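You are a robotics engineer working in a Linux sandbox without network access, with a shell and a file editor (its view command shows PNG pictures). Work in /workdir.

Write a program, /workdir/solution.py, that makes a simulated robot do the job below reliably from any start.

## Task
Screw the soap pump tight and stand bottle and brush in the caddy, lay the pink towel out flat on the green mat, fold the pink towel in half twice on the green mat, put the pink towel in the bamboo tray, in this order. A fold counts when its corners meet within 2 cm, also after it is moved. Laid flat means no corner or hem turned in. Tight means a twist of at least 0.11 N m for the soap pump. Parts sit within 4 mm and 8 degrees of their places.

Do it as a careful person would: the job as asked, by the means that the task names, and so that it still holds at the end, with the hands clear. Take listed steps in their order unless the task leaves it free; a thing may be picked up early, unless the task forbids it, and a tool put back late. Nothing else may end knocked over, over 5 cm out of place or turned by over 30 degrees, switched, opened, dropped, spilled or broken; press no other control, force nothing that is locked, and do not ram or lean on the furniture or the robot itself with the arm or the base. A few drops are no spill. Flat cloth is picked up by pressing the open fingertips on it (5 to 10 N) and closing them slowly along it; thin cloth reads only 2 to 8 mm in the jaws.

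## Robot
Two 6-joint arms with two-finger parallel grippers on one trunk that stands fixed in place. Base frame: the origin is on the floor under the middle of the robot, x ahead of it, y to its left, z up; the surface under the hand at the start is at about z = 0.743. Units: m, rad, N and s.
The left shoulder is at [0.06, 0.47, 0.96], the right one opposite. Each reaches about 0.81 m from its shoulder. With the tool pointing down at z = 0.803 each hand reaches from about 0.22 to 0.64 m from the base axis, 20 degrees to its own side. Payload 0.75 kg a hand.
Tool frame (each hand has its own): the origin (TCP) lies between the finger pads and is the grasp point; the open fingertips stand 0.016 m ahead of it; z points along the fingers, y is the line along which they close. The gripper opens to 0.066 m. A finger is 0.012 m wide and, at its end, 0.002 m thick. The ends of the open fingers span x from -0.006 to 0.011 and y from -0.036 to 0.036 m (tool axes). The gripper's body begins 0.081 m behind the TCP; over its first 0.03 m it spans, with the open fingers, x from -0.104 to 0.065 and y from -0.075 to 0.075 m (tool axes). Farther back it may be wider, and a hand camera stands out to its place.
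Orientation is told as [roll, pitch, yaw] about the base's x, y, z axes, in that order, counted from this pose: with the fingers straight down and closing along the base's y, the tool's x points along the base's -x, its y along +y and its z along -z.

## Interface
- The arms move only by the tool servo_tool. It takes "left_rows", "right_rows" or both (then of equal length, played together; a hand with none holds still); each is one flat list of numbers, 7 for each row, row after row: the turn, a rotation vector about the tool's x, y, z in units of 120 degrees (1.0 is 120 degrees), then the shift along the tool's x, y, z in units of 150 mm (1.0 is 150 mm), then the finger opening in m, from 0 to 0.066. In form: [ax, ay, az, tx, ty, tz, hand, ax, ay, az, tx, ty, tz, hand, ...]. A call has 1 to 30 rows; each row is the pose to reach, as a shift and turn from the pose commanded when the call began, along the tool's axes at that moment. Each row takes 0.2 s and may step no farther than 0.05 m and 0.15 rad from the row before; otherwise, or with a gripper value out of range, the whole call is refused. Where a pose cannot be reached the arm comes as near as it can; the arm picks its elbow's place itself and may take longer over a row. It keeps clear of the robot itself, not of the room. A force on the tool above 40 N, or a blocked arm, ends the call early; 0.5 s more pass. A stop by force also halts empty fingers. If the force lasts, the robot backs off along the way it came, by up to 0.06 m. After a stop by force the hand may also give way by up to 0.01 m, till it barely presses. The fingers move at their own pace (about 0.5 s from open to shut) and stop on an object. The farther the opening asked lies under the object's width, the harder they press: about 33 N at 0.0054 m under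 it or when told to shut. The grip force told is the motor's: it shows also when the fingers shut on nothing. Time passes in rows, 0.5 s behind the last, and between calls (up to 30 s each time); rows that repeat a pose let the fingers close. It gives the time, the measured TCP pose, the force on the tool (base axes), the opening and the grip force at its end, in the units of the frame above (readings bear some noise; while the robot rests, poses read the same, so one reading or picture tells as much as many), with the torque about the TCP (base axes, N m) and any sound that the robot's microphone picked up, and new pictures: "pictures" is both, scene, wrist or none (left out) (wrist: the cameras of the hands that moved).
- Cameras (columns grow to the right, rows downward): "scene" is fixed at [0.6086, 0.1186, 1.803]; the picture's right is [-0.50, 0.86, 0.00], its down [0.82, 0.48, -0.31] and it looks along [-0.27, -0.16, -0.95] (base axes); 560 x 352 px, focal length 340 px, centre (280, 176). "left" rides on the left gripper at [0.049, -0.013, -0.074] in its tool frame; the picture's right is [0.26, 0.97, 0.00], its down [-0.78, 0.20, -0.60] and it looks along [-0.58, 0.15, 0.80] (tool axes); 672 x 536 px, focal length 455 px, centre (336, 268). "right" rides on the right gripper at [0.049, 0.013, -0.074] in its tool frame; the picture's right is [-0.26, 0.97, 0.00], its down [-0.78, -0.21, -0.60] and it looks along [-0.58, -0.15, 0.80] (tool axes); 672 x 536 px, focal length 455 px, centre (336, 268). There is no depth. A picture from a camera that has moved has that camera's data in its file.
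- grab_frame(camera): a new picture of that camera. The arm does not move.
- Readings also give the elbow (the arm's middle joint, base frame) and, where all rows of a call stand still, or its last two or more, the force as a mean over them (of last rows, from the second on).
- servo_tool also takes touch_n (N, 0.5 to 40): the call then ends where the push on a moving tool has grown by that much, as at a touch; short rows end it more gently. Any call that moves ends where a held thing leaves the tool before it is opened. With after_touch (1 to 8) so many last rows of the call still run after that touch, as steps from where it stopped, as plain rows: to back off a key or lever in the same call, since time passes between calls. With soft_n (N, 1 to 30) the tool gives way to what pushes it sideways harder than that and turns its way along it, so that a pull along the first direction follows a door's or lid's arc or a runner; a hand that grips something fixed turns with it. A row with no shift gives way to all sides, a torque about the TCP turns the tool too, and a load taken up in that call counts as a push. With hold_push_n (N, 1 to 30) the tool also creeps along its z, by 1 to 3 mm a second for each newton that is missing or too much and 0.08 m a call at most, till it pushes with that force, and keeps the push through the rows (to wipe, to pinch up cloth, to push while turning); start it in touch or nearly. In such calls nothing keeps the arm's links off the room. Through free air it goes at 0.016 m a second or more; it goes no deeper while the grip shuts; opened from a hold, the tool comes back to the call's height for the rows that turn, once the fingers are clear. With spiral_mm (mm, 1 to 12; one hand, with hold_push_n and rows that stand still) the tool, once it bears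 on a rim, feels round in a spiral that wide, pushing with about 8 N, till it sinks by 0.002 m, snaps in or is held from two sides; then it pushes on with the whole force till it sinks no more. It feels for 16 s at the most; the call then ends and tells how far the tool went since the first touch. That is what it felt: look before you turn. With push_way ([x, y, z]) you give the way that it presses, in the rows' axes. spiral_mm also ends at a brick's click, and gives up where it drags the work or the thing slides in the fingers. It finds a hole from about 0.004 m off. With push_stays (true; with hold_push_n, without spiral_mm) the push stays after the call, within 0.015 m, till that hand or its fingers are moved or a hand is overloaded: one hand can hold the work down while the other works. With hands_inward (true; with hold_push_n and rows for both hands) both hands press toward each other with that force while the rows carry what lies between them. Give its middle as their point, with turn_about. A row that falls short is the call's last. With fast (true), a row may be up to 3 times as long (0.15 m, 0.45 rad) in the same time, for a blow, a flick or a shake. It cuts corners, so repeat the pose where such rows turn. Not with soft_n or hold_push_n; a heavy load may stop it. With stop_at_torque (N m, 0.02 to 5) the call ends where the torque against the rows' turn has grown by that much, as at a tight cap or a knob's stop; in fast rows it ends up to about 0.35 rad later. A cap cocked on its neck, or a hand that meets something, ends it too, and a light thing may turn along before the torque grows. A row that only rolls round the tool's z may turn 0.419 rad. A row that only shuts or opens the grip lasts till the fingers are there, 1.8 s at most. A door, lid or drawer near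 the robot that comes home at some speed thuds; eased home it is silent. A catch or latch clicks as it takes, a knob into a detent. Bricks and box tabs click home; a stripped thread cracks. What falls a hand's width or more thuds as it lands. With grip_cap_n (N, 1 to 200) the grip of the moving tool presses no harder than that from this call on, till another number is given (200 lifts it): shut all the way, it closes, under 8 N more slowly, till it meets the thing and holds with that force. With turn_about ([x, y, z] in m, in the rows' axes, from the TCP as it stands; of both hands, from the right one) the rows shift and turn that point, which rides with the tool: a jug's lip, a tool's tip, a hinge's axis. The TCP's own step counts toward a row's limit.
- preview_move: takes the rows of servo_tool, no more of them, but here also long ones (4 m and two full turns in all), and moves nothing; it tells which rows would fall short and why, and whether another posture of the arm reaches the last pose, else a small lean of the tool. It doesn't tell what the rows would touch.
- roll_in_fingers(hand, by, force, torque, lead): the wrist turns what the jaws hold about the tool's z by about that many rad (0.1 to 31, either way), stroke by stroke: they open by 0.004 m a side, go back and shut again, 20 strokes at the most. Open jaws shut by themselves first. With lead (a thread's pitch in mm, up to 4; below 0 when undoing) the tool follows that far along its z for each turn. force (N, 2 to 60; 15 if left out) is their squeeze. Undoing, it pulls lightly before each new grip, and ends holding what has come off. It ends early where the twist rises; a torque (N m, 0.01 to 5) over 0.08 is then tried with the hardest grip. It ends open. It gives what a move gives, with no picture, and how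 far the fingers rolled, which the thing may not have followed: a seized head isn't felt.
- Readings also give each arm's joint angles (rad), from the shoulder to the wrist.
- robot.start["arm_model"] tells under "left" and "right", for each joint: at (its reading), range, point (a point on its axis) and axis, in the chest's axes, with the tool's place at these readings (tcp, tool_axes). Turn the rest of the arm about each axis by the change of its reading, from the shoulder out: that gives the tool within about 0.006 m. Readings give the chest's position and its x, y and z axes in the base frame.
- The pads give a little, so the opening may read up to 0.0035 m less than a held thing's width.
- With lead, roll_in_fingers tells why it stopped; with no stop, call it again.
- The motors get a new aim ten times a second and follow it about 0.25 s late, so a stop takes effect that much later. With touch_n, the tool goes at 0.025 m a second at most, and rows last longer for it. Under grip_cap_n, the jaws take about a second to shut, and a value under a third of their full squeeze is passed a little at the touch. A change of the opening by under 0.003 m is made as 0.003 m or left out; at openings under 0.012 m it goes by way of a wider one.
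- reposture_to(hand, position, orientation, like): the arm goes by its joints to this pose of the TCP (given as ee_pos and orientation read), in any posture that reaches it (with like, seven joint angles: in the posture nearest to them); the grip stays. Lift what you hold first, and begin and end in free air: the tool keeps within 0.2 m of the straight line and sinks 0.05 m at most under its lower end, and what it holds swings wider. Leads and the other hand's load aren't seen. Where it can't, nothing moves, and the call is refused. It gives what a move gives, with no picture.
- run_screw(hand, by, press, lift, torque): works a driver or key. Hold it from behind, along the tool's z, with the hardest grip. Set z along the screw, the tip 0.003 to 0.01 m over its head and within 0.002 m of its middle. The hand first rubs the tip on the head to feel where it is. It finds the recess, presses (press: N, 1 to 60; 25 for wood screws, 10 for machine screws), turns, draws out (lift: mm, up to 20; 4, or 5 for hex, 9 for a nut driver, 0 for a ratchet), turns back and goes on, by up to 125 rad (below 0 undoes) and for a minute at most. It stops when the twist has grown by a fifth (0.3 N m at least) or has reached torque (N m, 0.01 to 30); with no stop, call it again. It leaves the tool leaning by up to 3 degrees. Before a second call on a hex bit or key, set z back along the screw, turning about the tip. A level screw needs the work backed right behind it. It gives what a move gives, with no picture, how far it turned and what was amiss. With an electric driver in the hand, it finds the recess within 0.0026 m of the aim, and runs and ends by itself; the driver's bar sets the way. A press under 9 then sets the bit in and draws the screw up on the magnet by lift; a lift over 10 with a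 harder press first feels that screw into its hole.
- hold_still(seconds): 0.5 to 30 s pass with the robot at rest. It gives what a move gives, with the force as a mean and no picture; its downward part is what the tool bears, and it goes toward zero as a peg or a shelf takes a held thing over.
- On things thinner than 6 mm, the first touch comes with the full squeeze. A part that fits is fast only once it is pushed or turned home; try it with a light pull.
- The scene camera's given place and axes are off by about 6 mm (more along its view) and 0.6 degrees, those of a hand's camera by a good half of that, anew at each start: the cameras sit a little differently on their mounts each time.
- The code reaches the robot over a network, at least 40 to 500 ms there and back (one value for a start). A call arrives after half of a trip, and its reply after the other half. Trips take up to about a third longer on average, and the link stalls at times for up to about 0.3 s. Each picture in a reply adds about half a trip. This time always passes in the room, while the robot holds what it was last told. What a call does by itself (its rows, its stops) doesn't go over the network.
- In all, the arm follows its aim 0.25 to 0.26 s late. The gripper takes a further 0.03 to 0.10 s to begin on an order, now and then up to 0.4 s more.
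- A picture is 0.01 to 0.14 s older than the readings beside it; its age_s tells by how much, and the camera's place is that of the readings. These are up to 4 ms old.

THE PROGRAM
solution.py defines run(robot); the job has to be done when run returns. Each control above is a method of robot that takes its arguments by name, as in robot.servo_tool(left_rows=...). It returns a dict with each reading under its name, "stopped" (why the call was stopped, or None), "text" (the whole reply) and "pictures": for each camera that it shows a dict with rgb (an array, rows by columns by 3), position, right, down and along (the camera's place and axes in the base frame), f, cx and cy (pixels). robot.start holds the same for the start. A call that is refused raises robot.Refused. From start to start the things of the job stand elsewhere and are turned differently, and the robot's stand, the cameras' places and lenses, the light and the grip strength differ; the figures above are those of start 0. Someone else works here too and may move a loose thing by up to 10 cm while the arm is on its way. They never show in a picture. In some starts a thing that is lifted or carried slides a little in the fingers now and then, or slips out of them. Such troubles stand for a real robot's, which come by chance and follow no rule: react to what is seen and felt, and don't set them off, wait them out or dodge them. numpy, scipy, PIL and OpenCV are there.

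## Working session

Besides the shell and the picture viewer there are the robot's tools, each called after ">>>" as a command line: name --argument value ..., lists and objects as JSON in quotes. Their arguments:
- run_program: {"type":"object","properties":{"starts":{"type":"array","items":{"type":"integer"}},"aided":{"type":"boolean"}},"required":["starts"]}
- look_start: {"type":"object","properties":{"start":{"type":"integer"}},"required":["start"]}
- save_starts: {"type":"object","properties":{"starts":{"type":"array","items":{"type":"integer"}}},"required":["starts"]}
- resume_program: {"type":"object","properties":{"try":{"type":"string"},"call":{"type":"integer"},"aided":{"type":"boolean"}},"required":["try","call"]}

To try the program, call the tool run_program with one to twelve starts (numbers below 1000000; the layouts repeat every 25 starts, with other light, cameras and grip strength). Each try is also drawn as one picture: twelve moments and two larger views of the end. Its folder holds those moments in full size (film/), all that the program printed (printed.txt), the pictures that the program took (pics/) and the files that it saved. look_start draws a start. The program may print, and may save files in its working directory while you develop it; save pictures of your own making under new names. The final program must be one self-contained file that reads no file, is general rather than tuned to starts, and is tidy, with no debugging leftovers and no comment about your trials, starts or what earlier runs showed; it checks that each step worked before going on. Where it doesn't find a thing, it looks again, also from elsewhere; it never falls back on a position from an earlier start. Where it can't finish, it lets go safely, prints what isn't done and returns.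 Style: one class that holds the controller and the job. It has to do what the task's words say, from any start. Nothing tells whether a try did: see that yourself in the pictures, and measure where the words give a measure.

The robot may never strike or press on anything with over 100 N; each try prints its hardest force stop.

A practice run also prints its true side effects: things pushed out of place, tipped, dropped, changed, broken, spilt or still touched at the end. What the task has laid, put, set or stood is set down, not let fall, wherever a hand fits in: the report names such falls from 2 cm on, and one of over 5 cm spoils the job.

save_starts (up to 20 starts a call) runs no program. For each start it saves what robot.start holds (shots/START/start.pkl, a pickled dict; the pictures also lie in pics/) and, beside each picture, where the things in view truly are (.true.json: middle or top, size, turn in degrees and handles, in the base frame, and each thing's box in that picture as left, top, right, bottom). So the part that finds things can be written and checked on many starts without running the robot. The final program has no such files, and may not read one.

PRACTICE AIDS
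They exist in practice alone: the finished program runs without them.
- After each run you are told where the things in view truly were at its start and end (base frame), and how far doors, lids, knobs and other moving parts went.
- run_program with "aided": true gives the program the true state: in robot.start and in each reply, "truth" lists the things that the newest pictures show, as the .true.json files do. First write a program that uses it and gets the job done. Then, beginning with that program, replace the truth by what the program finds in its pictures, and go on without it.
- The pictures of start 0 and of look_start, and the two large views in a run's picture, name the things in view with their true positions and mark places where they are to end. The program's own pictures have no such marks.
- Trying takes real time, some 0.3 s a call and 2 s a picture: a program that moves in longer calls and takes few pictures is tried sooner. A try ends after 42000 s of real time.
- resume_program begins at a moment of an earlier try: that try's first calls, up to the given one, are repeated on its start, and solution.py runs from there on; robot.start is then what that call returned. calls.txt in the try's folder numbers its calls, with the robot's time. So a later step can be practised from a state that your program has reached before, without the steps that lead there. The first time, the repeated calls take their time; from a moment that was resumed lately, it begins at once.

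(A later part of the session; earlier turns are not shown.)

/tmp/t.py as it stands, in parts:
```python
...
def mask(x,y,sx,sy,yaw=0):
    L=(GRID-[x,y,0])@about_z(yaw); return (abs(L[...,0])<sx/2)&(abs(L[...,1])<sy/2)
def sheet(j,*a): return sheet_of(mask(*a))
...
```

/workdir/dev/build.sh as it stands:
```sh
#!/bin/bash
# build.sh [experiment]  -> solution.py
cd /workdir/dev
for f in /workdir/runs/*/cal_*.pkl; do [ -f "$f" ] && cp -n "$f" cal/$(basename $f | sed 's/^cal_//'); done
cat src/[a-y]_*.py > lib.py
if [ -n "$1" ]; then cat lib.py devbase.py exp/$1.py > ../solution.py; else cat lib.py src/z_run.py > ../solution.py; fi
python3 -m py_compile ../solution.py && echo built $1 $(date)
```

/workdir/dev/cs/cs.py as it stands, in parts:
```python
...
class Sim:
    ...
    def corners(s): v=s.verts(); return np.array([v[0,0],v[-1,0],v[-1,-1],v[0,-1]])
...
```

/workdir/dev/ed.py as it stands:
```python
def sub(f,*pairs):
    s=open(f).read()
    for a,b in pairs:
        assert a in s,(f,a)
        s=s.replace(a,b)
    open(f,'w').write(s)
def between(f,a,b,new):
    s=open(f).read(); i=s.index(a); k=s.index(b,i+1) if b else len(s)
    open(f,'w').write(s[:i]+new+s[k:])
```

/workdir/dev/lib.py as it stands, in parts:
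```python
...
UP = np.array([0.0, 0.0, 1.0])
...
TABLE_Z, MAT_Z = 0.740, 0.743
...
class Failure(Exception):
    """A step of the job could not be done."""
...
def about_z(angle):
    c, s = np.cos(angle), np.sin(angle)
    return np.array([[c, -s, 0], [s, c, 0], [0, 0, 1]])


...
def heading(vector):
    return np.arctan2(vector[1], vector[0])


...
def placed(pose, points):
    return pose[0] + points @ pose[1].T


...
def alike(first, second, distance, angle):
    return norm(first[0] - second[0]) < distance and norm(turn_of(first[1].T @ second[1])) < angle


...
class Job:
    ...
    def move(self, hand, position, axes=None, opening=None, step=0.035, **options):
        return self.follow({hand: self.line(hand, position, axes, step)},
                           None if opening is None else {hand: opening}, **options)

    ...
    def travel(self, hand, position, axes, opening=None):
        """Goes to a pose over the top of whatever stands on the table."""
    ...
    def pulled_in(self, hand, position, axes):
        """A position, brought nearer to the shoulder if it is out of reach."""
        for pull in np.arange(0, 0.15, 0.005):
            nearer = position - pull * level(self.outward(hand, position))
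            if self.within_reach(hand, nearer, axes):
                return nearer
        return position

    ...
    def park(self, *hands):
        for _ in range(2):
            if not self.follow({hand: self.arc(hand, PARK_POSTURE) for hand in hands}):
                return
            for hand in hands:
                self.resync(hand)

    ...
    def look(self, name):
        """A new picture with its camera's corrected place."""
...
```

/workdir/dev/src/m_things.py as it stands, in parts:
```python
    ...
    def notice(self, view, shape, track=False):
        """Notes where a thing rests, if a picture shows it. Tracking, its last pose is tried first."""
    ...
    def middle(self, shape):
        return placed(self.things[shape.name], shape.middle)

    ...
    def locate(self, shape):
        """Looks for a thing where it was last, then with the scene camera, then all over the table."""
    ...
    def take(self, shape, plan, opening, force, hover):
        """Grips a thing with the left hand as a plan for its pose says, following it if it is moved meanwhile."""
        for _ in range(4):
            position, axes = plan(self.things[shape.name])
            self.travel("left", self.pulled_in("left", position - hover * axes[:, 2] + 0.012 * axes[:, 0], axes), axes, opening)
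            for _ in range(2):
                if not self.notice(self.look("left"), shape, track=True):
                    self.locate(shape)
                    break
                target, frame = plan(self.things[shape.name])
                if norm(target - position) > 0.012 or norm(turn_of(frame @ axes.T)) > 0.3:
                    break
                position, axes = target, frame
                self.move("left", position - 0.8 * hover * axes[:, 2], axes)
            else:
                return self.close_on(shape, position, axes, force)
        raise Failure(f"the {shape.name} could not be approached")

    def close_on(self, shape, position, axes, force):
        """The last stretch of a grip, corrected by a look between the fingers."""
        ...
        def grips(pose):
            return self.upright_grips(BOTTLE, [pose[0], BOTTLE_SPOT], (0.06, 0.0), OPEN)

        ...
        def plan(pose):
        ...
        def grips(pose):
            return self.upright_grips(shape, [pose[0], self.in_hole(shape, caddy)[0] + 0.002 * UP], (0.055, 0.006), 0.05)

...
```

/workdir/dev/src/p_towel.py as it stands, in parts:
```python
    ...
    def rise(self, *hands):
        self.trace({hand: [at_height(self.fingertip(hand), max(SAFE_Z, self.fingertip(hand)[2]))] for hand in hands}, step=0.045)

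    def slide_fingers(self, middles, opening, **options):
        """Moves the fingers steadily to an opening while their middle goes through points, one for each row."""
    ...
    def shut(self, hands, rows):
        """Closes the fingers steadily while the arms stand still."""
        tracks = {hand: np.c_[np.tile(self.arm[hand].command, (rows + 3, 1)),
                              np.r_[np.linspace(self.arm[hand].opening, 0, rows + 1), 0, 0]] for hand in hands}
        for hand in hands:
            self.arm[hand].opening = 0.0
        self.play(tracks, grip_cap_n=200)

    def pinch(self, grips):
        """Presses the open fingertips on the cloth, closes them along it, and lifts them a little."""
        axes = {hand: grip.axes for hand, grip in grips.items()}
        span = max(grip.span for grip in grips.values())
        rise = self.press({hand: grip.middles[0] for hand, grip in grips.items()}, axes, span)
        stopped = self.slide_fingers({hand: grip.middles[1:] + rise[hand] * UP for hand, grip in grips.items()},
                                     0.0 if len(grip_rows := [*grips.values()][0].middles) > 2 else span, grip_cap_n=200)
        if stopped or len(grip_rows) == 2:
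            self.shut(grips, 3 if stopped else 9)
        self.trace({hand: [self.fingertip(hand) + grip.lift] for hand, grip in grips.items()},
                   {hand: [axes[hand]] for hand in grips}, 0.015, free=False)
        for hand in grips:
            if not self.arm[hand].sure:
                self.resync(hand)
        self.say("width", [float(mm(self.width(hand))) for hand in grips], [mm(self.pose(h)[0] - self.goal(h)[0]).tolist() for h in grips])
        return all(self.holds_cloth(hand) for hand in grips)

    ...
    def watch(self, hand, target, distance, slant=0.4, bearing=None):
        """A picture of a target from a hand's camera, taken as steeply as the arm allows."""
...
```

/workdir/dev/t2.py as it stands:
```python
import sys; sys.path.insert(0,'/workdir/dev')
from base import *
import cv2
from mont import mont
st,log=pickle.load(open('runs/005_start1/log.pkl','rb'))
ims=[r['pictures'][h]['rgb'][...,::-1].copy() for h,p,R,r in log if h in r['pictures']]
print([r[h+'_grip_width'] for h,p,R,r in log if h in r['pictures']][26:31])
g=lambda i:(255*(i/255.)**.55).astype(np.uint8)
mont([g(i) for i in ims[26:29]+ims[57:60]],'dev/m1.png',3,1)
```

```bash
cd /workdir/dev; cat devbase.py exp/tw6.py /tmp/t.py mock.py; cat /tmp/t2.py
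```

```text
# ======================= development only =======================
import pickle, time, os, sys
np.set_printoptions(precision=4,suppress=True,linewidth=170)
def mm(v): return np.round(np.asarray(v)*1000,1)
OPTIONS={}
class TimeUp(BaseException): pass
class Dev(Job):
    cap=4500; cycle=0
    def __init__(self,robot):
        self.resumed=robot.start['time_s']>0.5
        self.t0=time.time(); self.lags=[]; self.views=[]; self.verbose=False
        if self.resumed:
            s0=pickle.load(open('/workdir/shots/0/start.pkl','rb')); real=robot.start
            robot.start={**s0,**real,'pictures':s0['pictures'],'arm_model':s0['arm_model']}
        super().__init__(robot)
        try: self.variant=int(os.getcwd().split('start')[-1])
        except Exception: self.variant=0
        self.key='%.4f_%.4f_%.1f'%(robot.start['left_ee_pos'][0],robot.start['right_ee_pos'][1],robot.start['pictures'].get('scene',{}).get('f',0))
        self.truths={t['name']:t for t in robot.start.get('truth',[])}
    def say(self,*a):
        with open('log.txt','a') as f: print('[%5.1f]'%self.reading['time_s'],*a,file=f)
        if a and str(a[0]).isupper() and a[0]!='TOWEL': print('[%5.1f r%4.0f]'%(self.reading['time_s'],time.time()-self.t0),*a,flush=True)
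    def truth(self,name,cam='scene'):
        if cam: self.look(cam)
        return self.truths.get(name)
    def look(self,name):
        v=super().look(name)
        for t in self.reading.get('truth',[]): self.truths[t['name']]=t
        d={k:w for k,w in vars(v).items() if k!='rgb'}; d['t']=self.reading['time_s']; d['truth']=self.reading.get('truth'); d['n']=len(self.views)
        d['pose']={h:self.pose(h) for h in HANDS}; d['white']=self.white.get(name); d['mat']=self.mat; d['width']={h:self.width(h) for h in HANDS}
        os.makedirs('v',exist_ok=True); cv2.imwrite('v/%03d_%s.png'%(d['n'],name),v.rgb[...,::-1]); self.views.append(d); v.n=d['n']
        pickle.dump(self.views,open('views.pkl','wb')); return v
    def follow(self,paths,openings=None,free=True,**o):
        if time.time()-self.t0>self.cap: raise TimeUp()
        before={h:self.read_joints(h) for h in paths}
        s=super().follow(paths,openings,free,**o)
        for h in paths:
            a=self.arm[h]
            if not s and not o and free: self.lags.append((h,before[h],self.read_joints(h),a.command.copy(),a.way.copy(),np.array(paths[h][-2] if len(paths[h])>1 else before[h])-paths[h][-1]))
            if self.verbose or s: self.say(h,len(paths[h]),'at',mm(self.pose(h)[0]),'err',mm(self.pose(h)[0]-forward(a.links,paths[h][-1])[0]),'F',self.reading[h+'_contact_force'],'w',mm(self.width(h)),(s or '')[:200])
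        return s
    def state(self,name):
        pickle.dump({k:v for k,v in vars(self).items() if k not in('variant','robot','reading','t0','views','lags','resumed')},open(name+'.pkl','wb')); self.say('state',name,'time',self.reading['time_s'])
    def restore(self,path): vars(self).update(pickle.load(open('/workdir/runs/'+path+'.pkl','rb')))
    def adopt(self,path,sync=HANDS):
        self.restore(path)
        for h in HANDS:
            a=self.arm[h]; q=self.read_joints(h); a.goal=self.joints(h); a.command=q-sag_and_friction(a.links,q)[0]; a.way=np.zeros(6); a.bias*=0
            a.opening=self.width(h) if self.width(h)>.02 else 0.
            if h in sync: self.resync(h)
    def quick(self):
        f='/workdir/dev/cal/'+self.key+'.pkl'
        if os.path.exists(f):
            c=pickle.load(open(f,'rb')); self.mat,self.scene_error,self.white=c[:3]
            for h in HANDS:
                self.resync(h); self.arm[h].offset,self.arm[h].camera=c[3][h]; self.arm[h].goal=self.arm[h].goal+self.arm[h].offset
            self.follow({h:self.line(h,at_height(self.goal(h)[0],1.05)) for h in HANDS}); self.park(*HANDS)
        else:
            self.calibrate()
            pickle.dump((self.mat,self.scene_error,self.white,{h:(self.arm[h].offset,self.arm[h].camera) for h in HANDS}),open('cal_'+self.key+'.pkl','wb'))
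        self.say('mat',self.mat)
    def tw(self):
        t=self.truth('pink towel')
        if t: self.say('TOWEL',np.int32(mm(t['own_corners'])).tolist(),t['lies_open'],t['top_z'],'tips',[np.int32(mm(self.pose(h)[0]+self.pose(h)[1]@FINGERTIP)).tolist() for h in HANDS],[float(mm(self.width(h))) for h in HANDS])
        return t
    def true_pose(self,shape):
        t=self.truths.get({'brush':'nail brush','caddy':'stone caddy',FILLED.name:'stone caddy','tray':'bamboo tray',DISPENSER.name:'soap bottle'}.get(shape.name,shape.name))
        return t
    def seen(self,shape,pose,quality=None,before=None):
        t=self.true_pose(shape)
        if pose is None: self.say('  see',shape.name,'NONE'); return
        c=placed(pose,np.array({'soap pump':[.0055,0,.0215],'caddy':[0,0,.017],FILLED.name:[0,0,.017],'brush':[0,0,.033],'tray':[0,0,.011]}.get(shape.name,[0,0,.054])))
        self.say('  see',shape.name,mm(pose[0]).tolist(),'tilt %.0f'%np.degrees(np.arccos(np.clip(pose[1][2,2],-1,1))),'err',t and mm(c-t['centre']).tolist(),'' if quality is None else 'q %.2f'%quality,'' if before is None else 'moved %s'%mm(pose[0]-before[0]).tolist())
    def truth_line(self,*shapes):
        if not self.truths: return
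        self.look('left'); self.say('  true',*[(s.name[-5:],np.int32(mm(t['centre'])).tolist(),t['yaw'],t['tilt']) for s in shapes for t in [self.true_pose(s)] if t],'F',self.reading['left_contact_force'],'T',self.reading['left_ft_torque'])
    def option(self,name,*values):
        v=values[OPTIONS.get(name,lambda n,c:0)(self.variant,self.cycle)%len(values)]; self.say('option',name,v); return v
    def pushing(self): return self.variant%3!=2
    def tail(self):
        return ' | '.join(l for l in self.reading['text'].split('\n') if not l.startswith(('left_','right_','chest','time_s','truth')))[:500]
    def done(self): pickle.dump(self.lags,open('lags.pkl','wb'))
OPTIONS.update(across=lambda v,c:v//3+c,stack=lambda v,c:v//3+c)
def report(j,name):
    C=np.array(j.truths['pink towel']['own_corners']); D=norm(C[:,None,:2]-C[:,:2])
    if name=='FOLD1':
        C=C[np.argsort(C[:,1])]; j.say(name,[np.int32(mm(np.diff(P[np.argsort(P[:,2])],axis=0)[0])).tolist() for P in (C[:2],C[2:])])
        return max(norm((C[0]-C[1])[:2]),norm((C[2]-C[3])[:2]))
    j.say(name,mm(D.max()),np.int32(mm(C[np.argsort(C[:,2])]-C[np.argmin(C[:,2])])).tolist()); return D.max()
def towel(j):
    global lies_flat
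    real=lies_flat; t=[0]
    lies_flat=lambda s: real(s) or (j.reading['time_s']>t[0]+220 and s.area>.94*TOWEL.prod())
    for attempt in range(9):
        try:
            t[0]=j.reading['time_s']
            sheet=j.spread_towel(); j.state('flat%d'%j.cycle); j.say('FLAT',j.truths['pink towel']['lies_open'])
            j.fold_long(sheet); sheet=j.survey(2); e=report(j,'FOLD1'); j.state('fold1_%d'%j.cycle)
            j.watch('left',sheet.corners[-1,1],.25,.1,0.); j.park('left')
            if e<.06:
                j.fold_across(sheet); sheet=j.survey(4); e=report(j,'FOLD2'); j.state('fold2_%d'%j.cycle)
                for k in range(3):
                    if e>.07: break
                    j.watch('left',sheet.corners[-1,1],.25,.7,-1.); j.park('left')
                    j.move_stack(sheet,np.array([.33,-.04,MAT_Z]),level(-np.pi/2)); sheet=j.survey(4); e=report(j,'MOVED'); j.cycle+=1
                else:
                    j.stow(sheet); j.survey(4); report(j,'TRAY')
                    j.watch('right',j.things['tray'][0],.3,.2,0.)
            j.cycle+=1
        except Failure as e:
            j.say('RETRY',e); j.tw()
            j.drop_towel()
def run(robot):
    j=Dev(robot); j.quick()
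    try:
        if j.variant>=100:
            scene=j.look('scene')
            for s in (BOTTLE,BRUSH,CADDY): j.notice(scene,s)
        else:
            j.fill_caddy(); j.truth_line(BOTTLE,BRUSH,CADDY); j.say('FILLED')
        towel(j)
    except Failure as e: j.say('FAIL',e)
    except TimeUp: j.say('TIMEUP')
    j.done()
import sys; sys.path.insert(0,'/workdir/dev')
from mock import *
OPTIONS={}
Mock.option=lambda s,n,*v:v[OPTIONS.get(n,lambda k,c:0)(s.variant,0)%len(v)]
Mock.resync=lambda s,h:None; Mock.pushing=lambda s:s.variant%3!=2; Mock.tail=lambda s:''
exec(open('/workdir/dev/exp/tw6.py').read())
def mask(x,y,sx,sy,yaw=0):
    L=(GRID-[x,y,0])@about_z(yaw); return (abs(L[...,0])<sx/2)&(abs(L[...,1])<sy/2)
def sheet(j,*a): return sheet_of(mask(*a))
tip0=lib.cloth_tip; rng=np.random.default_rng(0)
for k,mat in enumerate([(.38,-.005,0),(.43,.045,0),(.43,-.005,0),(.38,.045,0)]*4):
    j=Mock(mat); j.loud=k==int(sys.argv[1]); j.variant=100+k; j.reading={h+'_contact_force':[0,0,0] for h in HANDS}; j.scene=None
    j.things={FILLED.name:(j.on_mat(-.08,.315,0.0),about_z(k))}
    hy=[-.23,.15][k//8]; heap=(norm(GRID[...,:2]-[.66,hy])<.08)|mask(.64,hy+.07,.08,.08,.8)
    lib.cloth_map=lambda v,z:(heap,~heap)
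    off=[np.r_[rng.uniform(-.08,.08,2),-rng.uniform(.33,.44)]]
    def ray(v):
        hold=max(HANDS,key=lambda h:j.fingertip(h)[2]); t=j.fingertip(hold)+off[0]; p=project(v,t)
        if not(5<p[0]<667 and 5<p[1]<531): print(k,'tip out of view',p)
        return v.position,unit(t-v.position)
    lib.lowest_ray=ray
    sbs=j.side_by_side
    def side(h):
        n={x:len(j.trail[x]) for x in HANDS}; d0=norm(j.fingertip('left')-j.fingertip('right')); sbs(h)
        m=min(len(j.trail[x])-n[x] for x in HANDS); P=[[ (lambda p,R:p+R@FINGERTIP)(*forward(j.arm[x].links,q)) for q in j.trail[x][-m:]] for x in HANDS]
        j.say('dist',mm(d0),mm(norm(np.subtract(*P))),'minz',np.array(P)[...,2].min()); off[0]=np.r_[rng.uniform(-.08,.08,2),-.49]
    j.side_by_side=side
    lib.cloth_tip=lambda c,d,n=None:tip0(c,d,n) if n is not None and n[0]>.5 else (n,-d)
    h=HANDS[k//4%2]; lib.top_flap=lambda v,m:(h,np.array([.29,m+.1*SIDE[h],0]))
    j.notice=lambda *a:True; j.things['tray']=(j.on_mat(-.01,-.39),np.eye(3))
    xc=mat[0]+np.clip(.4-mat[0],-.022,.022); yc=mat[1]-.015
    try:
        j.shake_out(sheet_of(heap)); j.park(*HANDS); j.say('--- again'); lib.cloth_tip=tip0
        j.lay_again(sheet(j,xc,yc,.297,.435,.1),1); j.park(*HANDS); j.say('--- again')
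        j.lay_again(sheet(j,xc,yc,.297,.435,-.1),-1); j.park(*HANDS); j.say('--- fold')
        heap=mask(xc,yc,.297,.435,.03)
        j.fold_long(sheet_of(heap)); j.park(*HANDS); j.say('--- fold2')
        x=xc-.075; s=sheet(j,x,yc,.15,.435); j.watch('left',s.corners[-1,1],.25,.1,0.); j.park('left')
        heap=mask(x,yc,.15,.435); l0=j.look
        def look(n):
            global heap
            if n=='scene': heap=mask(x,-.03,.15,.22)
            return l0(n)
        j.look=look
        j.fold_across(s); j.park(*HANDS); j.say('--- stow')
        s=sheet_of(heap); j.watch('left',s.corners[-1,1],.25,.7,-1.); j.park('left')
        j.move_stack(s,np.array([.33,-.04,MAT_Z]),level(-np.pi/2)); j.park(*HANDS)
        j.stow(s); j.park(*HANDS); j.watch('right',j.things['tray'][0],.3,.2,0.); j.drop_towel()
        print(k,round(j.t),'maxstep',[round(np.abs(np.diff(j.trail[h],axis=0)).max(),2) for h in HANDS])
    except Failure as e:
        import traceback; print(k,e,[f.name for f in traceback.extract_tb(e.__traceback__)])
"""kinematic dry run: perfect arms, no pictures"""
import sys,pickle; sys.path.insert(0,'/workdir/dev')
import lib; from lib import *
np.set_printoptions(precision=3,suppress=True,linewidth=170)
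lib.mm=mm=lambda v: np.round(np.asarray(v)*1000,1)
class Mock(Job):
    def __init__(s,mat=(.38,-.005,0)):
        super().__init__(SimpleNamespace(start=pickle.load(open('/workdir/shots/0/start.pkl','rb')))); s.mat=np.array(mat); s.t=0; s.variant=0; s.loud=True
        for h in HANDS: s.arm[h].goal=PARK_POSTURE.copy(); s.arm[h].sure=True
        s.trail={h:[] for h in HANDS}
    def say(s,*a):
        if s.loud: print('[%.1f]'%s.t,*a)
    def tw(s): return {'own_corners':[s.on_mat(x,y-.02) for x in(-.14,.14) for y in (-.215,.215)]}
    def state(s,n): pass
    def joints(s,h): return s.arm[h].goal
    def pose(s,h): p,R=s.goal(h); return p+.005*UP,R
    def read_joints(s,h): return s.arm[h].goal
    def width(s,h): return max(s.arm[h].opening,.003)
    def play(s,tracks,**o): s.t+=.2*len(next(iter(tracks.values())))+.7
    def follow(s,paths,openings=None,free=True,**o):
        n=max(map(len,paths.values())); s.t+=.2*n+.7
        for h,p in paths.items():
            p=np.array([s.arm[h].goal]+list(p)); s.trail[h]+=list(p); s.arm[h].goal=p[-1]
            if openings and h in openings: s.arm[h].opening=float(np.ravel(openings[h])[-1])
            P,R=s.goal(h); s.say(h,len(p)-1,'tip',mm(P+R@FINGERTIP),'lean %.0f'%np.degrees(np.arccos(-R[2,2])),'q',p[-1],'maxstep %.2f'%np.abs(np.diff(p,axis=0)).max())
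    def look(s,name):
        s.t+=.4
        v=s.hand_view(name,s.joints(name)) if name!='scene' else SimpleNamespace(name=name)
        return v
import sys,json,glob,time,traceback; sys.path.insert(0,'/workdir/dev')
from mock import *
lib.fit_outline=lambda v,s,p,*a,**k:(p,1)
class M2(Mock):
    def notice(s,v,sh,track=0):
        if sh is PUMP and s.things[PUMP.name][1][2,2]>.9: s.things[PUMP.name]=(at_height(s.things[PUMP.name][0],MAT_Z),about_z(heading(s.things[PUMP.name][1][:,0])))
        return True
    def seen(s,*a): pass
    def truth_line(s,*a): pass
    def pose(s,h): return s.goal(h)
    def width(s,h): return (.049 if h=='right' else s.w) if s.arm[h].opening==0 else s.arm[h].opening
    def close_on(s,sh,*a): s.w=sh.width; s.o.append('%s %d/%d'%(sh.name[-4:],np.degrees(np.arccos(-a[1][2,2])),np.degrees(s.spin('left')))); return super().close_on(sh,*a)
    def drawn(s,*a): return False
    def resync(s,h): pass
    def recover(s): raise
    def roll(s,h,a,*p,**o):
        s.arm[h].command=s.arm[h].goal.copy(); s.n+=1
        if s.n>3: return .1,'tight'
        s.arm[h].goal=s.arm[h].goal+np.r_[np.zeros(5),a*s.arm[h].links.sense[5]]; return a,None
    def roll_room(s,h): s.arm[h].command=s.arm[h].goal.copy(); return super().roll_room(h)
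for st in range(25):
    T={t['name']:t for t in json.load(open(glob.glob(f'/workdir/shots/{st}/pics/*scene*.true.json')[0]))['things']}
    if any(n not in T for n in('soap pump','soap bottle','nail brush','stone caddy')): continue
    j=M2((*T['green mat']['top'][:2],0)); j.loud=st==int(sys.argv[1]); t0=time.time(); j.reading={'right_contact_force':0}; j.o=[]; j.n=0
    P=lambda n:at_height(T[n]['centre'],.74)
    R=about_z(np.radians(T['soap pump']['yaw']-49))@about_y(1.79)@about_z(1.32)
    j.things={'caddy':(P('stone caddy'),about_z(np.radians(T['stone caddy']['yaw']+90))),'soap bottle':(P('soap bottle'),np.eye(3)),'brush':(P('nail brush'),np.eye(3)),'soap pump':(at_height(np.array(T['soap pump']['centre'])-R@[.0055,0,.0215],.7595),R)}
    try:
        j.fill_caddy()
        print(st,'ok t=%.0f cpu %.1f'%(j.t,time.time()-t0),j.o,'maxstep %.2f'%np.abs(np.diff(j.trail['left'],axis=0)).max())
    except Failure as e:
        print(st,'FAIL',e,[f.name for f in traceback.extract_tb(e.__traceback__)],j.o)
```

```bash
cd /workdir/dev; cat ed.py; cat > /tmp/e.py <<'EOF'
import sys; sys.path.insert(0,'/workdir/dev')
from ed import *
between('m_things.py','''        for _ in range(4):
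            position, axes = plan(self.things[shape.name])''','''        raise Failure(f"the {shape.name} could not be approached")''','''        for _ in range(5):
            first = self.things[shape.name]
            spot, frame = plan(first)
            self.travel("left", self.pulled_in("left", spot - hover * frame[:, 2] + 0.012 * frame[:, 0], frame), frame, opening)
            for _ in range(2):
                if not self.notice(self.look("left"), shape, track=True):
                    self.locate(shape)
                    break
                if not alike(first, self.things[shape.name], 0.007, 0.25):
                    break
                swing = about_z(heading((self.things[shape.name][1] @ first[1].T)[:, 0]))
                position, axes = self.middle(shape) + swing @ (spot - placed(first, shape.middle)), swing @ frame
                self.move("left", position - 0.8 * hover * axes[:, 2], axes)
            else:
                return self.close_on(shape, position, axes, force)
''')
sub('p_towel.py',('''        stopped = self.slide_fingers({hand: grip.middles[1:] + rise[hand] * UP for hand, grip in grips.items()},
                                     0.0 if len(grip_rows := [*grips.values()][0].middles) > 2 else span, grip_cap_n=200)
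        if stopped or len(grip_rows) == 2:
            self.shut(grips, 3 if stopped else 9)
''','''        sweeps = any(len(grip.middles) > 2 for grip in grips.values())
        stopped = self.slide_fingers({hand: grip.middles[1:] + rise[hand] * UP for hand, grip in grips.items()},
                                     0.0 if sweeps else span, grip_cap_n=200)
        if stopped or not sweeps:
            self.shut(grips, 3 if sweeps else 9)
'''))
EOF
python3 /tmp/e.py; sed -n '/def take(/,/def close_on/p' src/m_things.py; grep -n "FLAT\|FOLD\|MOVED\|TRAY\|RETRY\|FAIL\|TIMEUP" ../runs/021_*/printed.txt | cut -c1-190
```

```text
def sub(f,*pairs):
    s=open(f).read()
    for a,b in pairs:
        assert a in s,(f,a)
        s=s.replace(a,b)
    open(f,'w').write(s)
def between(f,a,b,new):
    s=open(f).read(); i=s.index(a); k=s.index(b,i+1) if b else len(s)
    open(f,'w').write(s[:i]+new+s[k:])
    def take(self, shape, plan, opening, force, hover):
        """Grips a thing with the left hand as a plan for its pose says, following it if it is moved meanwhile."""
        for _ in range(4):
            position, axes = plan(self.things[shape.name])
            self.travel("left", self.pulled_in("left", position - hover * axes[:, 2] + 0.012 * axes[:, 0], axes), axes, opening)
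            for _ in range(2):
                if not self.notice(self.look("left"), shape, track=True):
                    self.locate(shape)
                    break
                target, frame = plan(self.things[shape.name])
                if norm(target - position) > 0.012 or norm(turn_of(frame @ axes.T)) > 0.3:
                    break
                position, axes = target, frame
                self.move("left", position - 0.8 * hover * axes[:, 2], axes)
            else:
                return self.close_on(shape, position, axes, force)
        raise Failure(f"the {shape.name} could not be approached")

    def close_on(self, shape, position, axes, force):
../runs/021_start100/printed.txt:1:[238.2 r2510] FLAT 0.97
../runs/021_start100/printed.txt:2:[277.6 r2829] FOLD1 [[-11, 12, 2], [0, -3, 14]]
../runs/021_start100/printed.txt:3:[326.3 r3232] FOLD2 25.2 [[0, 0, 0], [0, -4, 12], [-7, -14, 18], [3, -25, 26]]
../runs/021_start100/printed.txt:4:[377.1 r3729] MOVED 37.1 [[0, 0, 0], [0, 19, 1], [-3, 37, 1], [0, 20, 24]]
../runs/021_start100/printed.txt:5:[426.9 r4093] MOVED 30.0 [[0, 0, 0], [15, 26, 2], [21, 7, 13], [22, 3, 25]]
../runs/021_start100/printed.txt:6:[474.5 r4508] TIMEUP
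../runs/021_start101/printed.txt:1:[226.6 r1969] RETRY the towel does not come to lie flat
../runs/021_start101/printed.txt:2:[400.1 r3629] RETRY the towel does not come to lie flat
../runs/021_start101/printed.txt:3:[440.9 r3924] FLAT 0.97
../runs/021_start101/printed.txt:4:[470.5 r4088] FOLD1 [[-8, 8, 14], [5, -5, 19]]
../runs/021_start101/printed.txt:5:[506.5 r4372] FOLD2 16.0 [[0, 0, 0], [-1, -5, 6], [-2, 11, 8], [6, 3, 23]]
../runs/021_start101/printed.txt:6:[527.6 r4512] TIMEUP
../runs/021_start102/printed.txt:1:[292.9 r3192] FLAT 0.99
../runs/021_start102/printed.txt:2:[325.4 r3432] FOLD1 [[-9, 10, 12], [12, -4, 5]]
../runs/021_start102/printed.txt:3:[363.7 r3743] FOLD2 14.2 [[0, 0, 0], [11, -1, 4], [-3, 0, 17], [6, -11, 30]]
../runs/021_start102/printed.txt:4:[404.9 r4048] MOVED 27.8 [[0, 0, 0], [-20, -7, 1], [-6, 17, 4], [-2, 12, 25]]
../runs/021_start102/printed.txt:5:[448.3 r4399] MOVED 27.2 [[0, 0, 0], [22, 14, 0], [16, 22, 7], [18, 18, 24]]
../runs/021_start102/printed.txt:6:[470.1 r4538] TIMEUP
../runs/021_start103/printed.txt:1:[280.7 r3010] FLAT 0.95
../runs/021_start103/printed.txt:2:[316.5 r3341] FOLD1 [[-12, 8, 11], [-2, 0, 8]]
../runs/021_start103/printed.txt:3:[361.4 r3712] FOLD2 32.8 [[0, 0, 0], [0, -5, 5], [4, -8, 9], [20, -26, 14]]
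../runs/021_start103/printed.txt:4:[407.1 r4077] MOVED 27.3 [[0, 0, 0], [2, 9, 6], [6, 19, 12], [19, -5, 20]]
../runs/021_start103/printed.txt:5:[454.6 r4464] MOVED 25.0 [[0, 0, 0], [0, 7, 6], [5, 14, 11], [4, -11, 20]]
../runs/021_start103/printed.txt:6:[465.0 r4501] TIMEUP
../runs/021_start104/printed.txt:1:[307.2 r3489] RETRY the towel's corner could not be taken
../runs/021_start104/printed.txt:2:[400.5 r4509] TIMEUP
../runs/021_start105/printed.txt:1:[275.2 r2765] FLAT 0.93
../runs/021_start105/printed.txt:2:[311.8 r3042] FOLD1 [[-29, 8, 2], [-3, 2, 17]]
../runs/021_start105/printed.txt:3:[355.8 r3418] FOLD2 27.7 [[0, 0, 0], [-7, 3, 6], [-5, 19, 11], [20, 9, 20]]
../runs/021_start105/printed.txt:4:[403.8 r3793] MOVED 25.3 [[0, 0, 0], [-8, 14, 3], [4, 25, 3], [6, 14, 18]]
../runs/021_start105/printed.txt:5:[450.6 r4158] MOVED 22.8 [[0, 0, 0], [-20, 11, 5], [-7, 18, 7], [-12, 4, 19]]
../runs/021_start105/printed.txt:6:[487.4 r4540] TIMEUP
../runs/021_start106/printed.txt:1:[373.4 r4135] RETRY the towel's corner could not be taken
../runs/021_start106/printed.txt:2:[412.3 r4563] TIMEUP
../runs/021_start107/printed.txt:1:[302.8 r3263] FLAT 0.94
../runs/021_start107/printed.txt:2:[333.6 r3480] FOLD1 [[3, 4, 18], [15, 2, 17]]
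../runs/021_start107/printed.txt:3:[371.6 r3801] FOLD2 37.6 [[0, 0, 0], [-22, -9, 2], [11, 1, 6], [11, 9, 12]]
../runs/021_start107/printed.txt:4:[415.1 r4076] MOVED 55.6 [[0, 0, 0], [-35, 17, 17], [-5, 36, 19], [13, 45, 22]]
../runs/021_start107/printed.txt:5:[457.5 r4465] MOVED 61.1 [[0, 0, 0], [53, -4, 0], [45, 30, 9], [52, 32, 16]]
../runs/021_start107/printed.txt:6:[467.4 r4501] TIMEUP
../runs/021_start108/printed.txt:1:[252.1 r2368] RETRY the towel does not come to lie flat
../runs/021_start108/printed.txt:2:[450.4 r4193] RETRY the towel does not come to lie flat
../runs/021_start108/printed.txt:3:[490.2 r4514] TIMEUP
../runs/021_start3/printed.txt:1:[ 57.7 r 198] RETRY the soap bottle could not be approached
../runs/021_start3/printed.txt:2:[ 90.6 r 304] RETRY the soap bottle could not be approached
../runs/021_start3/printed.txt:3:[122.9 r 412] RETRY the soap bottle could not be approached
../runs/021_start3/printed.txt:4:[154.0 r 516] RETRY the soap bottle could not be approached
../runs/021_start3/printed.txt:5:[157.0 r 526] FAIL the soap bottle could not be approached
../runs/021_start4/printed.txt:1:[281.0 r1266] RETRY the brush slipped from the fingers
../runs/021_start4/printed.txt:2:[308.1 r1331] RETRY the brush was not found
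../runs/021_start4/printed.txt:3:[332.4 r1393] RETRY the brush was not found
../runs/021_start4/printed.txt:4:[357.2 r1456] RETRY the brush was not found
../runs/021_start4/printed.txt:5:[358.7 r1459] FAIL the brush was not found
../runs/021_start6/printed.txt:2:[600.5 r4172] RETRY the towel does not come to lie flat
../runs/021_start6/printed.txt:3:[640.9 r4512] TIMEUPTraceback (most recent call last):
  File "/tmp/e.py", line 3, in <module>
    between('m_things.py','''        for _ in range(4):
    ~~~~~~~^^^^^^^^^^^^^^^^^^^^^^^^^^^^^^^^^^^^^^^^^^^^
                position, axes = plan(self.things[shape.name])''','''        raise Failure(f"the {shape.name} could not be approached")''','''        for _ in range(5):
                ^^^^^^^^^^^^^^^^^^^^^^^^^^^^^^^^^^^^^^^^^^^^^^^^^^^^^^^^^^^^^^^^^^^^^^^^^^^^^^^^^^^^^^^^^^^^^^^^^^^^^^^^^^^^^^^^^^^^^^^^^^^^^^^^^^^^^^^^^^^^^^^^^^^^^^^^
    ...<13 lines>...
                    return self.close_on(shape, position, axes, force)
                    ^^^^^^^^^^^^^^^^^^^^^^^^^^^^^^^^^^^^^^^^^^^^^^^^^^
    ''')
    ^^^^
  File "/workdir/dev/ed.py", line 8, in between
    s=open(f).read(); i=s.index(a); k=s.index(b,i+1) if b else len(s)
      ~~~~^^^
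FileNotFoundError: [Errno 2] No such file or directory: 'm_things.py'
```

```bash
cd /workdir/dev/src; python3 /tmp/e.py; cd ..; cp exp/tw6.py exp/tw7.py; python3 - <<'EOF'
import sys; sys.path.insert(0,'/workdir/dev')
from ed import *
sub('exp/tw7.py',("            j.watch('left',sheet.corners[-1,1],.25,.1,0.); j.park('left')\n",""),
("                for k in range(3):\n","                for k in range(2):\n"),
("                    j.watch('left',sheet.corners[-1,1],.25,.7,-1.); j.park('left')\n","                    j.watch('right',sheet.corners[-1,-1],.2,.9,1.2)\n"),
("np.array([.33,-.04,MAT_Z])","np.array([.35,.04,MAT_Z])"),
("t[0]+220","t[0]+200"))
sub('/tmp/t.py',("exp/tw6.py","exp/tw7.py"),
("    lib.lowest_ray=ray\n","    lib.lowest_ray=ray; lib.hanging_middle=lambda v,t,w,h:t\n"),
("s=sheet(j,x,yc,.15,.435); j.watch('left',s.corners[-1,1],.25,.1,0.); j.park('left')","s=sheet(j,x,yc,.15,.435)"),
("heap=mask(x,-.03,.15,.22)","heap=mask(x,.04,.15,.22)"),
("j.watch('left',s.corners[-1,1],.25,.7,-1.); j.park('left')","j.watch('right',s.corners[-1,-1],.2,.9,1.2)"),
("[.33,-.04,MAT_Z]","[.35,.04,MAT_Z]"))
EOF
./build.sh tw7; python3 /tmp/t.py 99; python3 /tmp/t2.py 99 | cut -c1-170
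```

```text
built tw7 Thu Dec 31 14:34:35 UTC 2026
0 297 maxstep [np.float64(0.23), np.float64(0.26)]
1 296 maxstep [np.float64(0.25), np.float64(0.26)]
2 298 maxstep [np.float64(0.21), np.float64(0.28)]
3 297 maxstep [np.float64(0.25), np.float64(0.28)]
4 297 maxstep [np.float64(0.23), np.float64(0.28)]
5 296 maxstep [np.float64(0.24), np.float64(0.26)]
6 352 maxstep [np.float64(0.28), np.float64(0.25)]
7 295 maxstep [np.float64(0.22), np.float64(0.23)]
8 297 maxstep [np.float64(0.23), np.float64(0.26)]
9 296 maxstep [np.float64(0.25), np.float64(0.26)]
10 297 maxstep [np.float64(0.21), np.float64(0.26)]
11 298 maxstep [np.float64(0.25), np.float64(0.28)]
12 299 maxstep [np.float64(0.23), np.float64(0.28)]
13 296 maxstep [np.float64(0.24), np.float64(0.28)]
14 297 maxstep [np.float64(0.22), np.float64(0.25)]
15 297 maxstep [np.float64(0.22), np.float64(0.23)]
0 ok t=230 cpu 0.5 ['ttle 0/0', 'pump 0/18', 'pump 38/0', 'pump 0/76', 'pump 0/10', 'rush 19/-131'] maxstep 3.43
1 ok t=238 cpu 0.4 ['ttle 7/0', 'pump 0/165', 'pump 38/0', 'pump 0/76', 'pump 0/15', 'rush 7/-16'] maxstep 3.43
2 ok t=228 cpu 0.4 ['ttle 0/0', 'pump 0/-71', 'pump 38/0', 'pump 0/76', 'pump 0/21', 'rush 11/-84'] maxstep 3.43
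3 ok t=238 cpu 0.4 ['ttle 4/0', 'pump 0/-126', 'pump 38/0', 'pump 0/76', 'pump 0/13', 'rush 15/-141'] maxstep 3.43
4 ok t=228 cpu 0.3 ['ttle 0/0', 'pump 0/-77', 'pump 38/0', 'pump 0/76', 'pump 0/26', 'rush 11/0'] maxstep 3.43
5 ok t=226 cpu 0.3 ['ttle 0/0', 'pump 0/37', 'pump 38/0', 'pump 0/76', 'pump 0/14', 'rush 7/0'] maxstep 3.43
6 ok t=241 cpu 0.4 ['ttle 0/0', 'pump 0/167', 'pump 38/0', 'pump 0/76', 'pump 0/16', 'rush 7/0'] maxstep 3.43
7 ok t=231 cpu 0.3 ['ttle 0/0', 'pump 0/-108', 'pump 38/0', 'pump 0/76', 'pump 0/12', 'rush 7/0'] maxstep 3.43
8 ok t=231 cpu 0.8 ['ttle 0/0', 'pump 11/49', 'pump 38/0', 'pump 0/76', 'pump 0/15', 'rush 7/-100'] maxstep 3.43
9 ok t=231 cpu 0.4 ['ttle 0/0', 'pump 0/93', 'pump 38/0', 'pump 0/76', 'pump 0/15', 'rush 7/0'] maxstep 3.43
10 ok t=226 cpu 0.8 ['ttle 7/0', 'pump 0/-49', 'pump 38/0', 'pump 0/76', 'pump 0/18', 'rush 7/0'] maxstep 3.43
11 ok t=229 cpu 0.3 ['ttle 0/0', 'pump 0/-105', 'pump 38/0', 'pump 0/76', 'pump 0/22', 'rush 7/0'] maxstep 3.43
12 ok t=231 cpu 0.3 ['ttle 7/0', 'pump 0/47', 'pump 38/0', 'pump 0/76', 'pump 0/16', 'rush 7/0'] maxstep 3.43
13 ok t=232 cpu 0.3 ['ttle 0/0', 'pump 0/-152', 'pump 38/0', 'pump 0/76', 'pump 0/17', 'rush 7/0'] maxstep 3.43
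14 ok t=230 cpu 0.3 ['ttle 27/0', 'pump 0/-93', 'pump 38/0', 'pump 0/76', 'pump 0/14', 'rush 7/-17'] maxstep 3.43
15 ok t=229 cpu 0.3 ['ttle 0/0', 'pump 0/28', 'pump 38/0', 'pump 0/76', 'pump 0/16', 'rush 7/-124'] maxstep 3.43
16 ok t=233 cpu 0.4 ['ttle 0/0', 'pump 0/-64', 'pump 38/0', 'pump 0/76', 'pump 0/21', 'rush 15/0'] maxstep 3.43
17 ok t=224 cpu 0.3 ['ttle 0/0', 'pump 0/7', 'pump 38/0', 'pump 0/76', 'pump 0/9', 'rush 7/17'] maxstep 3.43
18 ok t=229 cpu 0.4 ['ttle 24/0', 'pump 0/-91', 'pump 38/0', 'pump 0/76', 'pump 0/19', 'rush 11/-35'] maxstep 3.43
19 ok t=235 cpu 0.4 ['ttle 0/0', 'pump 11/53', 'pump 38/0', 'pump 0/76', 'pump 0/12', 'rush 11/-126'] maxstep 3.43
20 ok t=227 cpu 0.3 ['ttle 0/0', 'pump 0/-48', 'pump 38/0', 'pump 0/76', 'pump 0/13', 'rush 7/0'] maxstep 3.43
21 ok t=226 cpu 0.4 ['ttle 0/0', 'pump 0/-60', 'pump 38/0', 'pump 0/76', 'pump 0/11', 'rush 11/-53'] maxstep 3.43
22 ok t=228 cpu 0.3 ['ttle 0/0', 'pump 0/9', 'pump 38/0', 'pump 0/76', 'pump 0/15', 'rush 7/0'] maxstep 3.43
23 ok t=240 cpu 0.9 ['ttle 0/0', 'pump 0/127', 'pump 38/0', 'pump 0/76', 'pump 0/16', 'rush 11/-126'] maxstep 3.43
24 ok t=233 cpu 0.3 ['ttle 0/0', 'pump 0/-155', 'pump 38/0', 'pump 0/76', 'pump 0/20', 'rush 7/0'] maxstep 3.43/workdir/dev/mock.py:25: RuntimeWarning: invalid value encountered in arccos
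  P,R=s.goal(h); s.say(h,len(p)-1,'tip',mm(P+R@FINGERTIP),'lean %.0f'%np.degrees(np.arccos(-R[2,2])),'q',p[-1],'maxstep %.2f'%np.abs(np.diff(p,axis=0)).max())
/workdir/dev/mock.py:25: RuntimeWarning: invalid value encountered in arccos
  P,R=s.goal(h); s.say(h,len(p)-1,'tip',mm(P+R@FINGERTIP),'lean %.0f'%np.degrees(np.arccos(-R[2,2])),'q',p[-1],'maxstep %.2f'%np.abs(np.diff(p,axis=0)).max())
```

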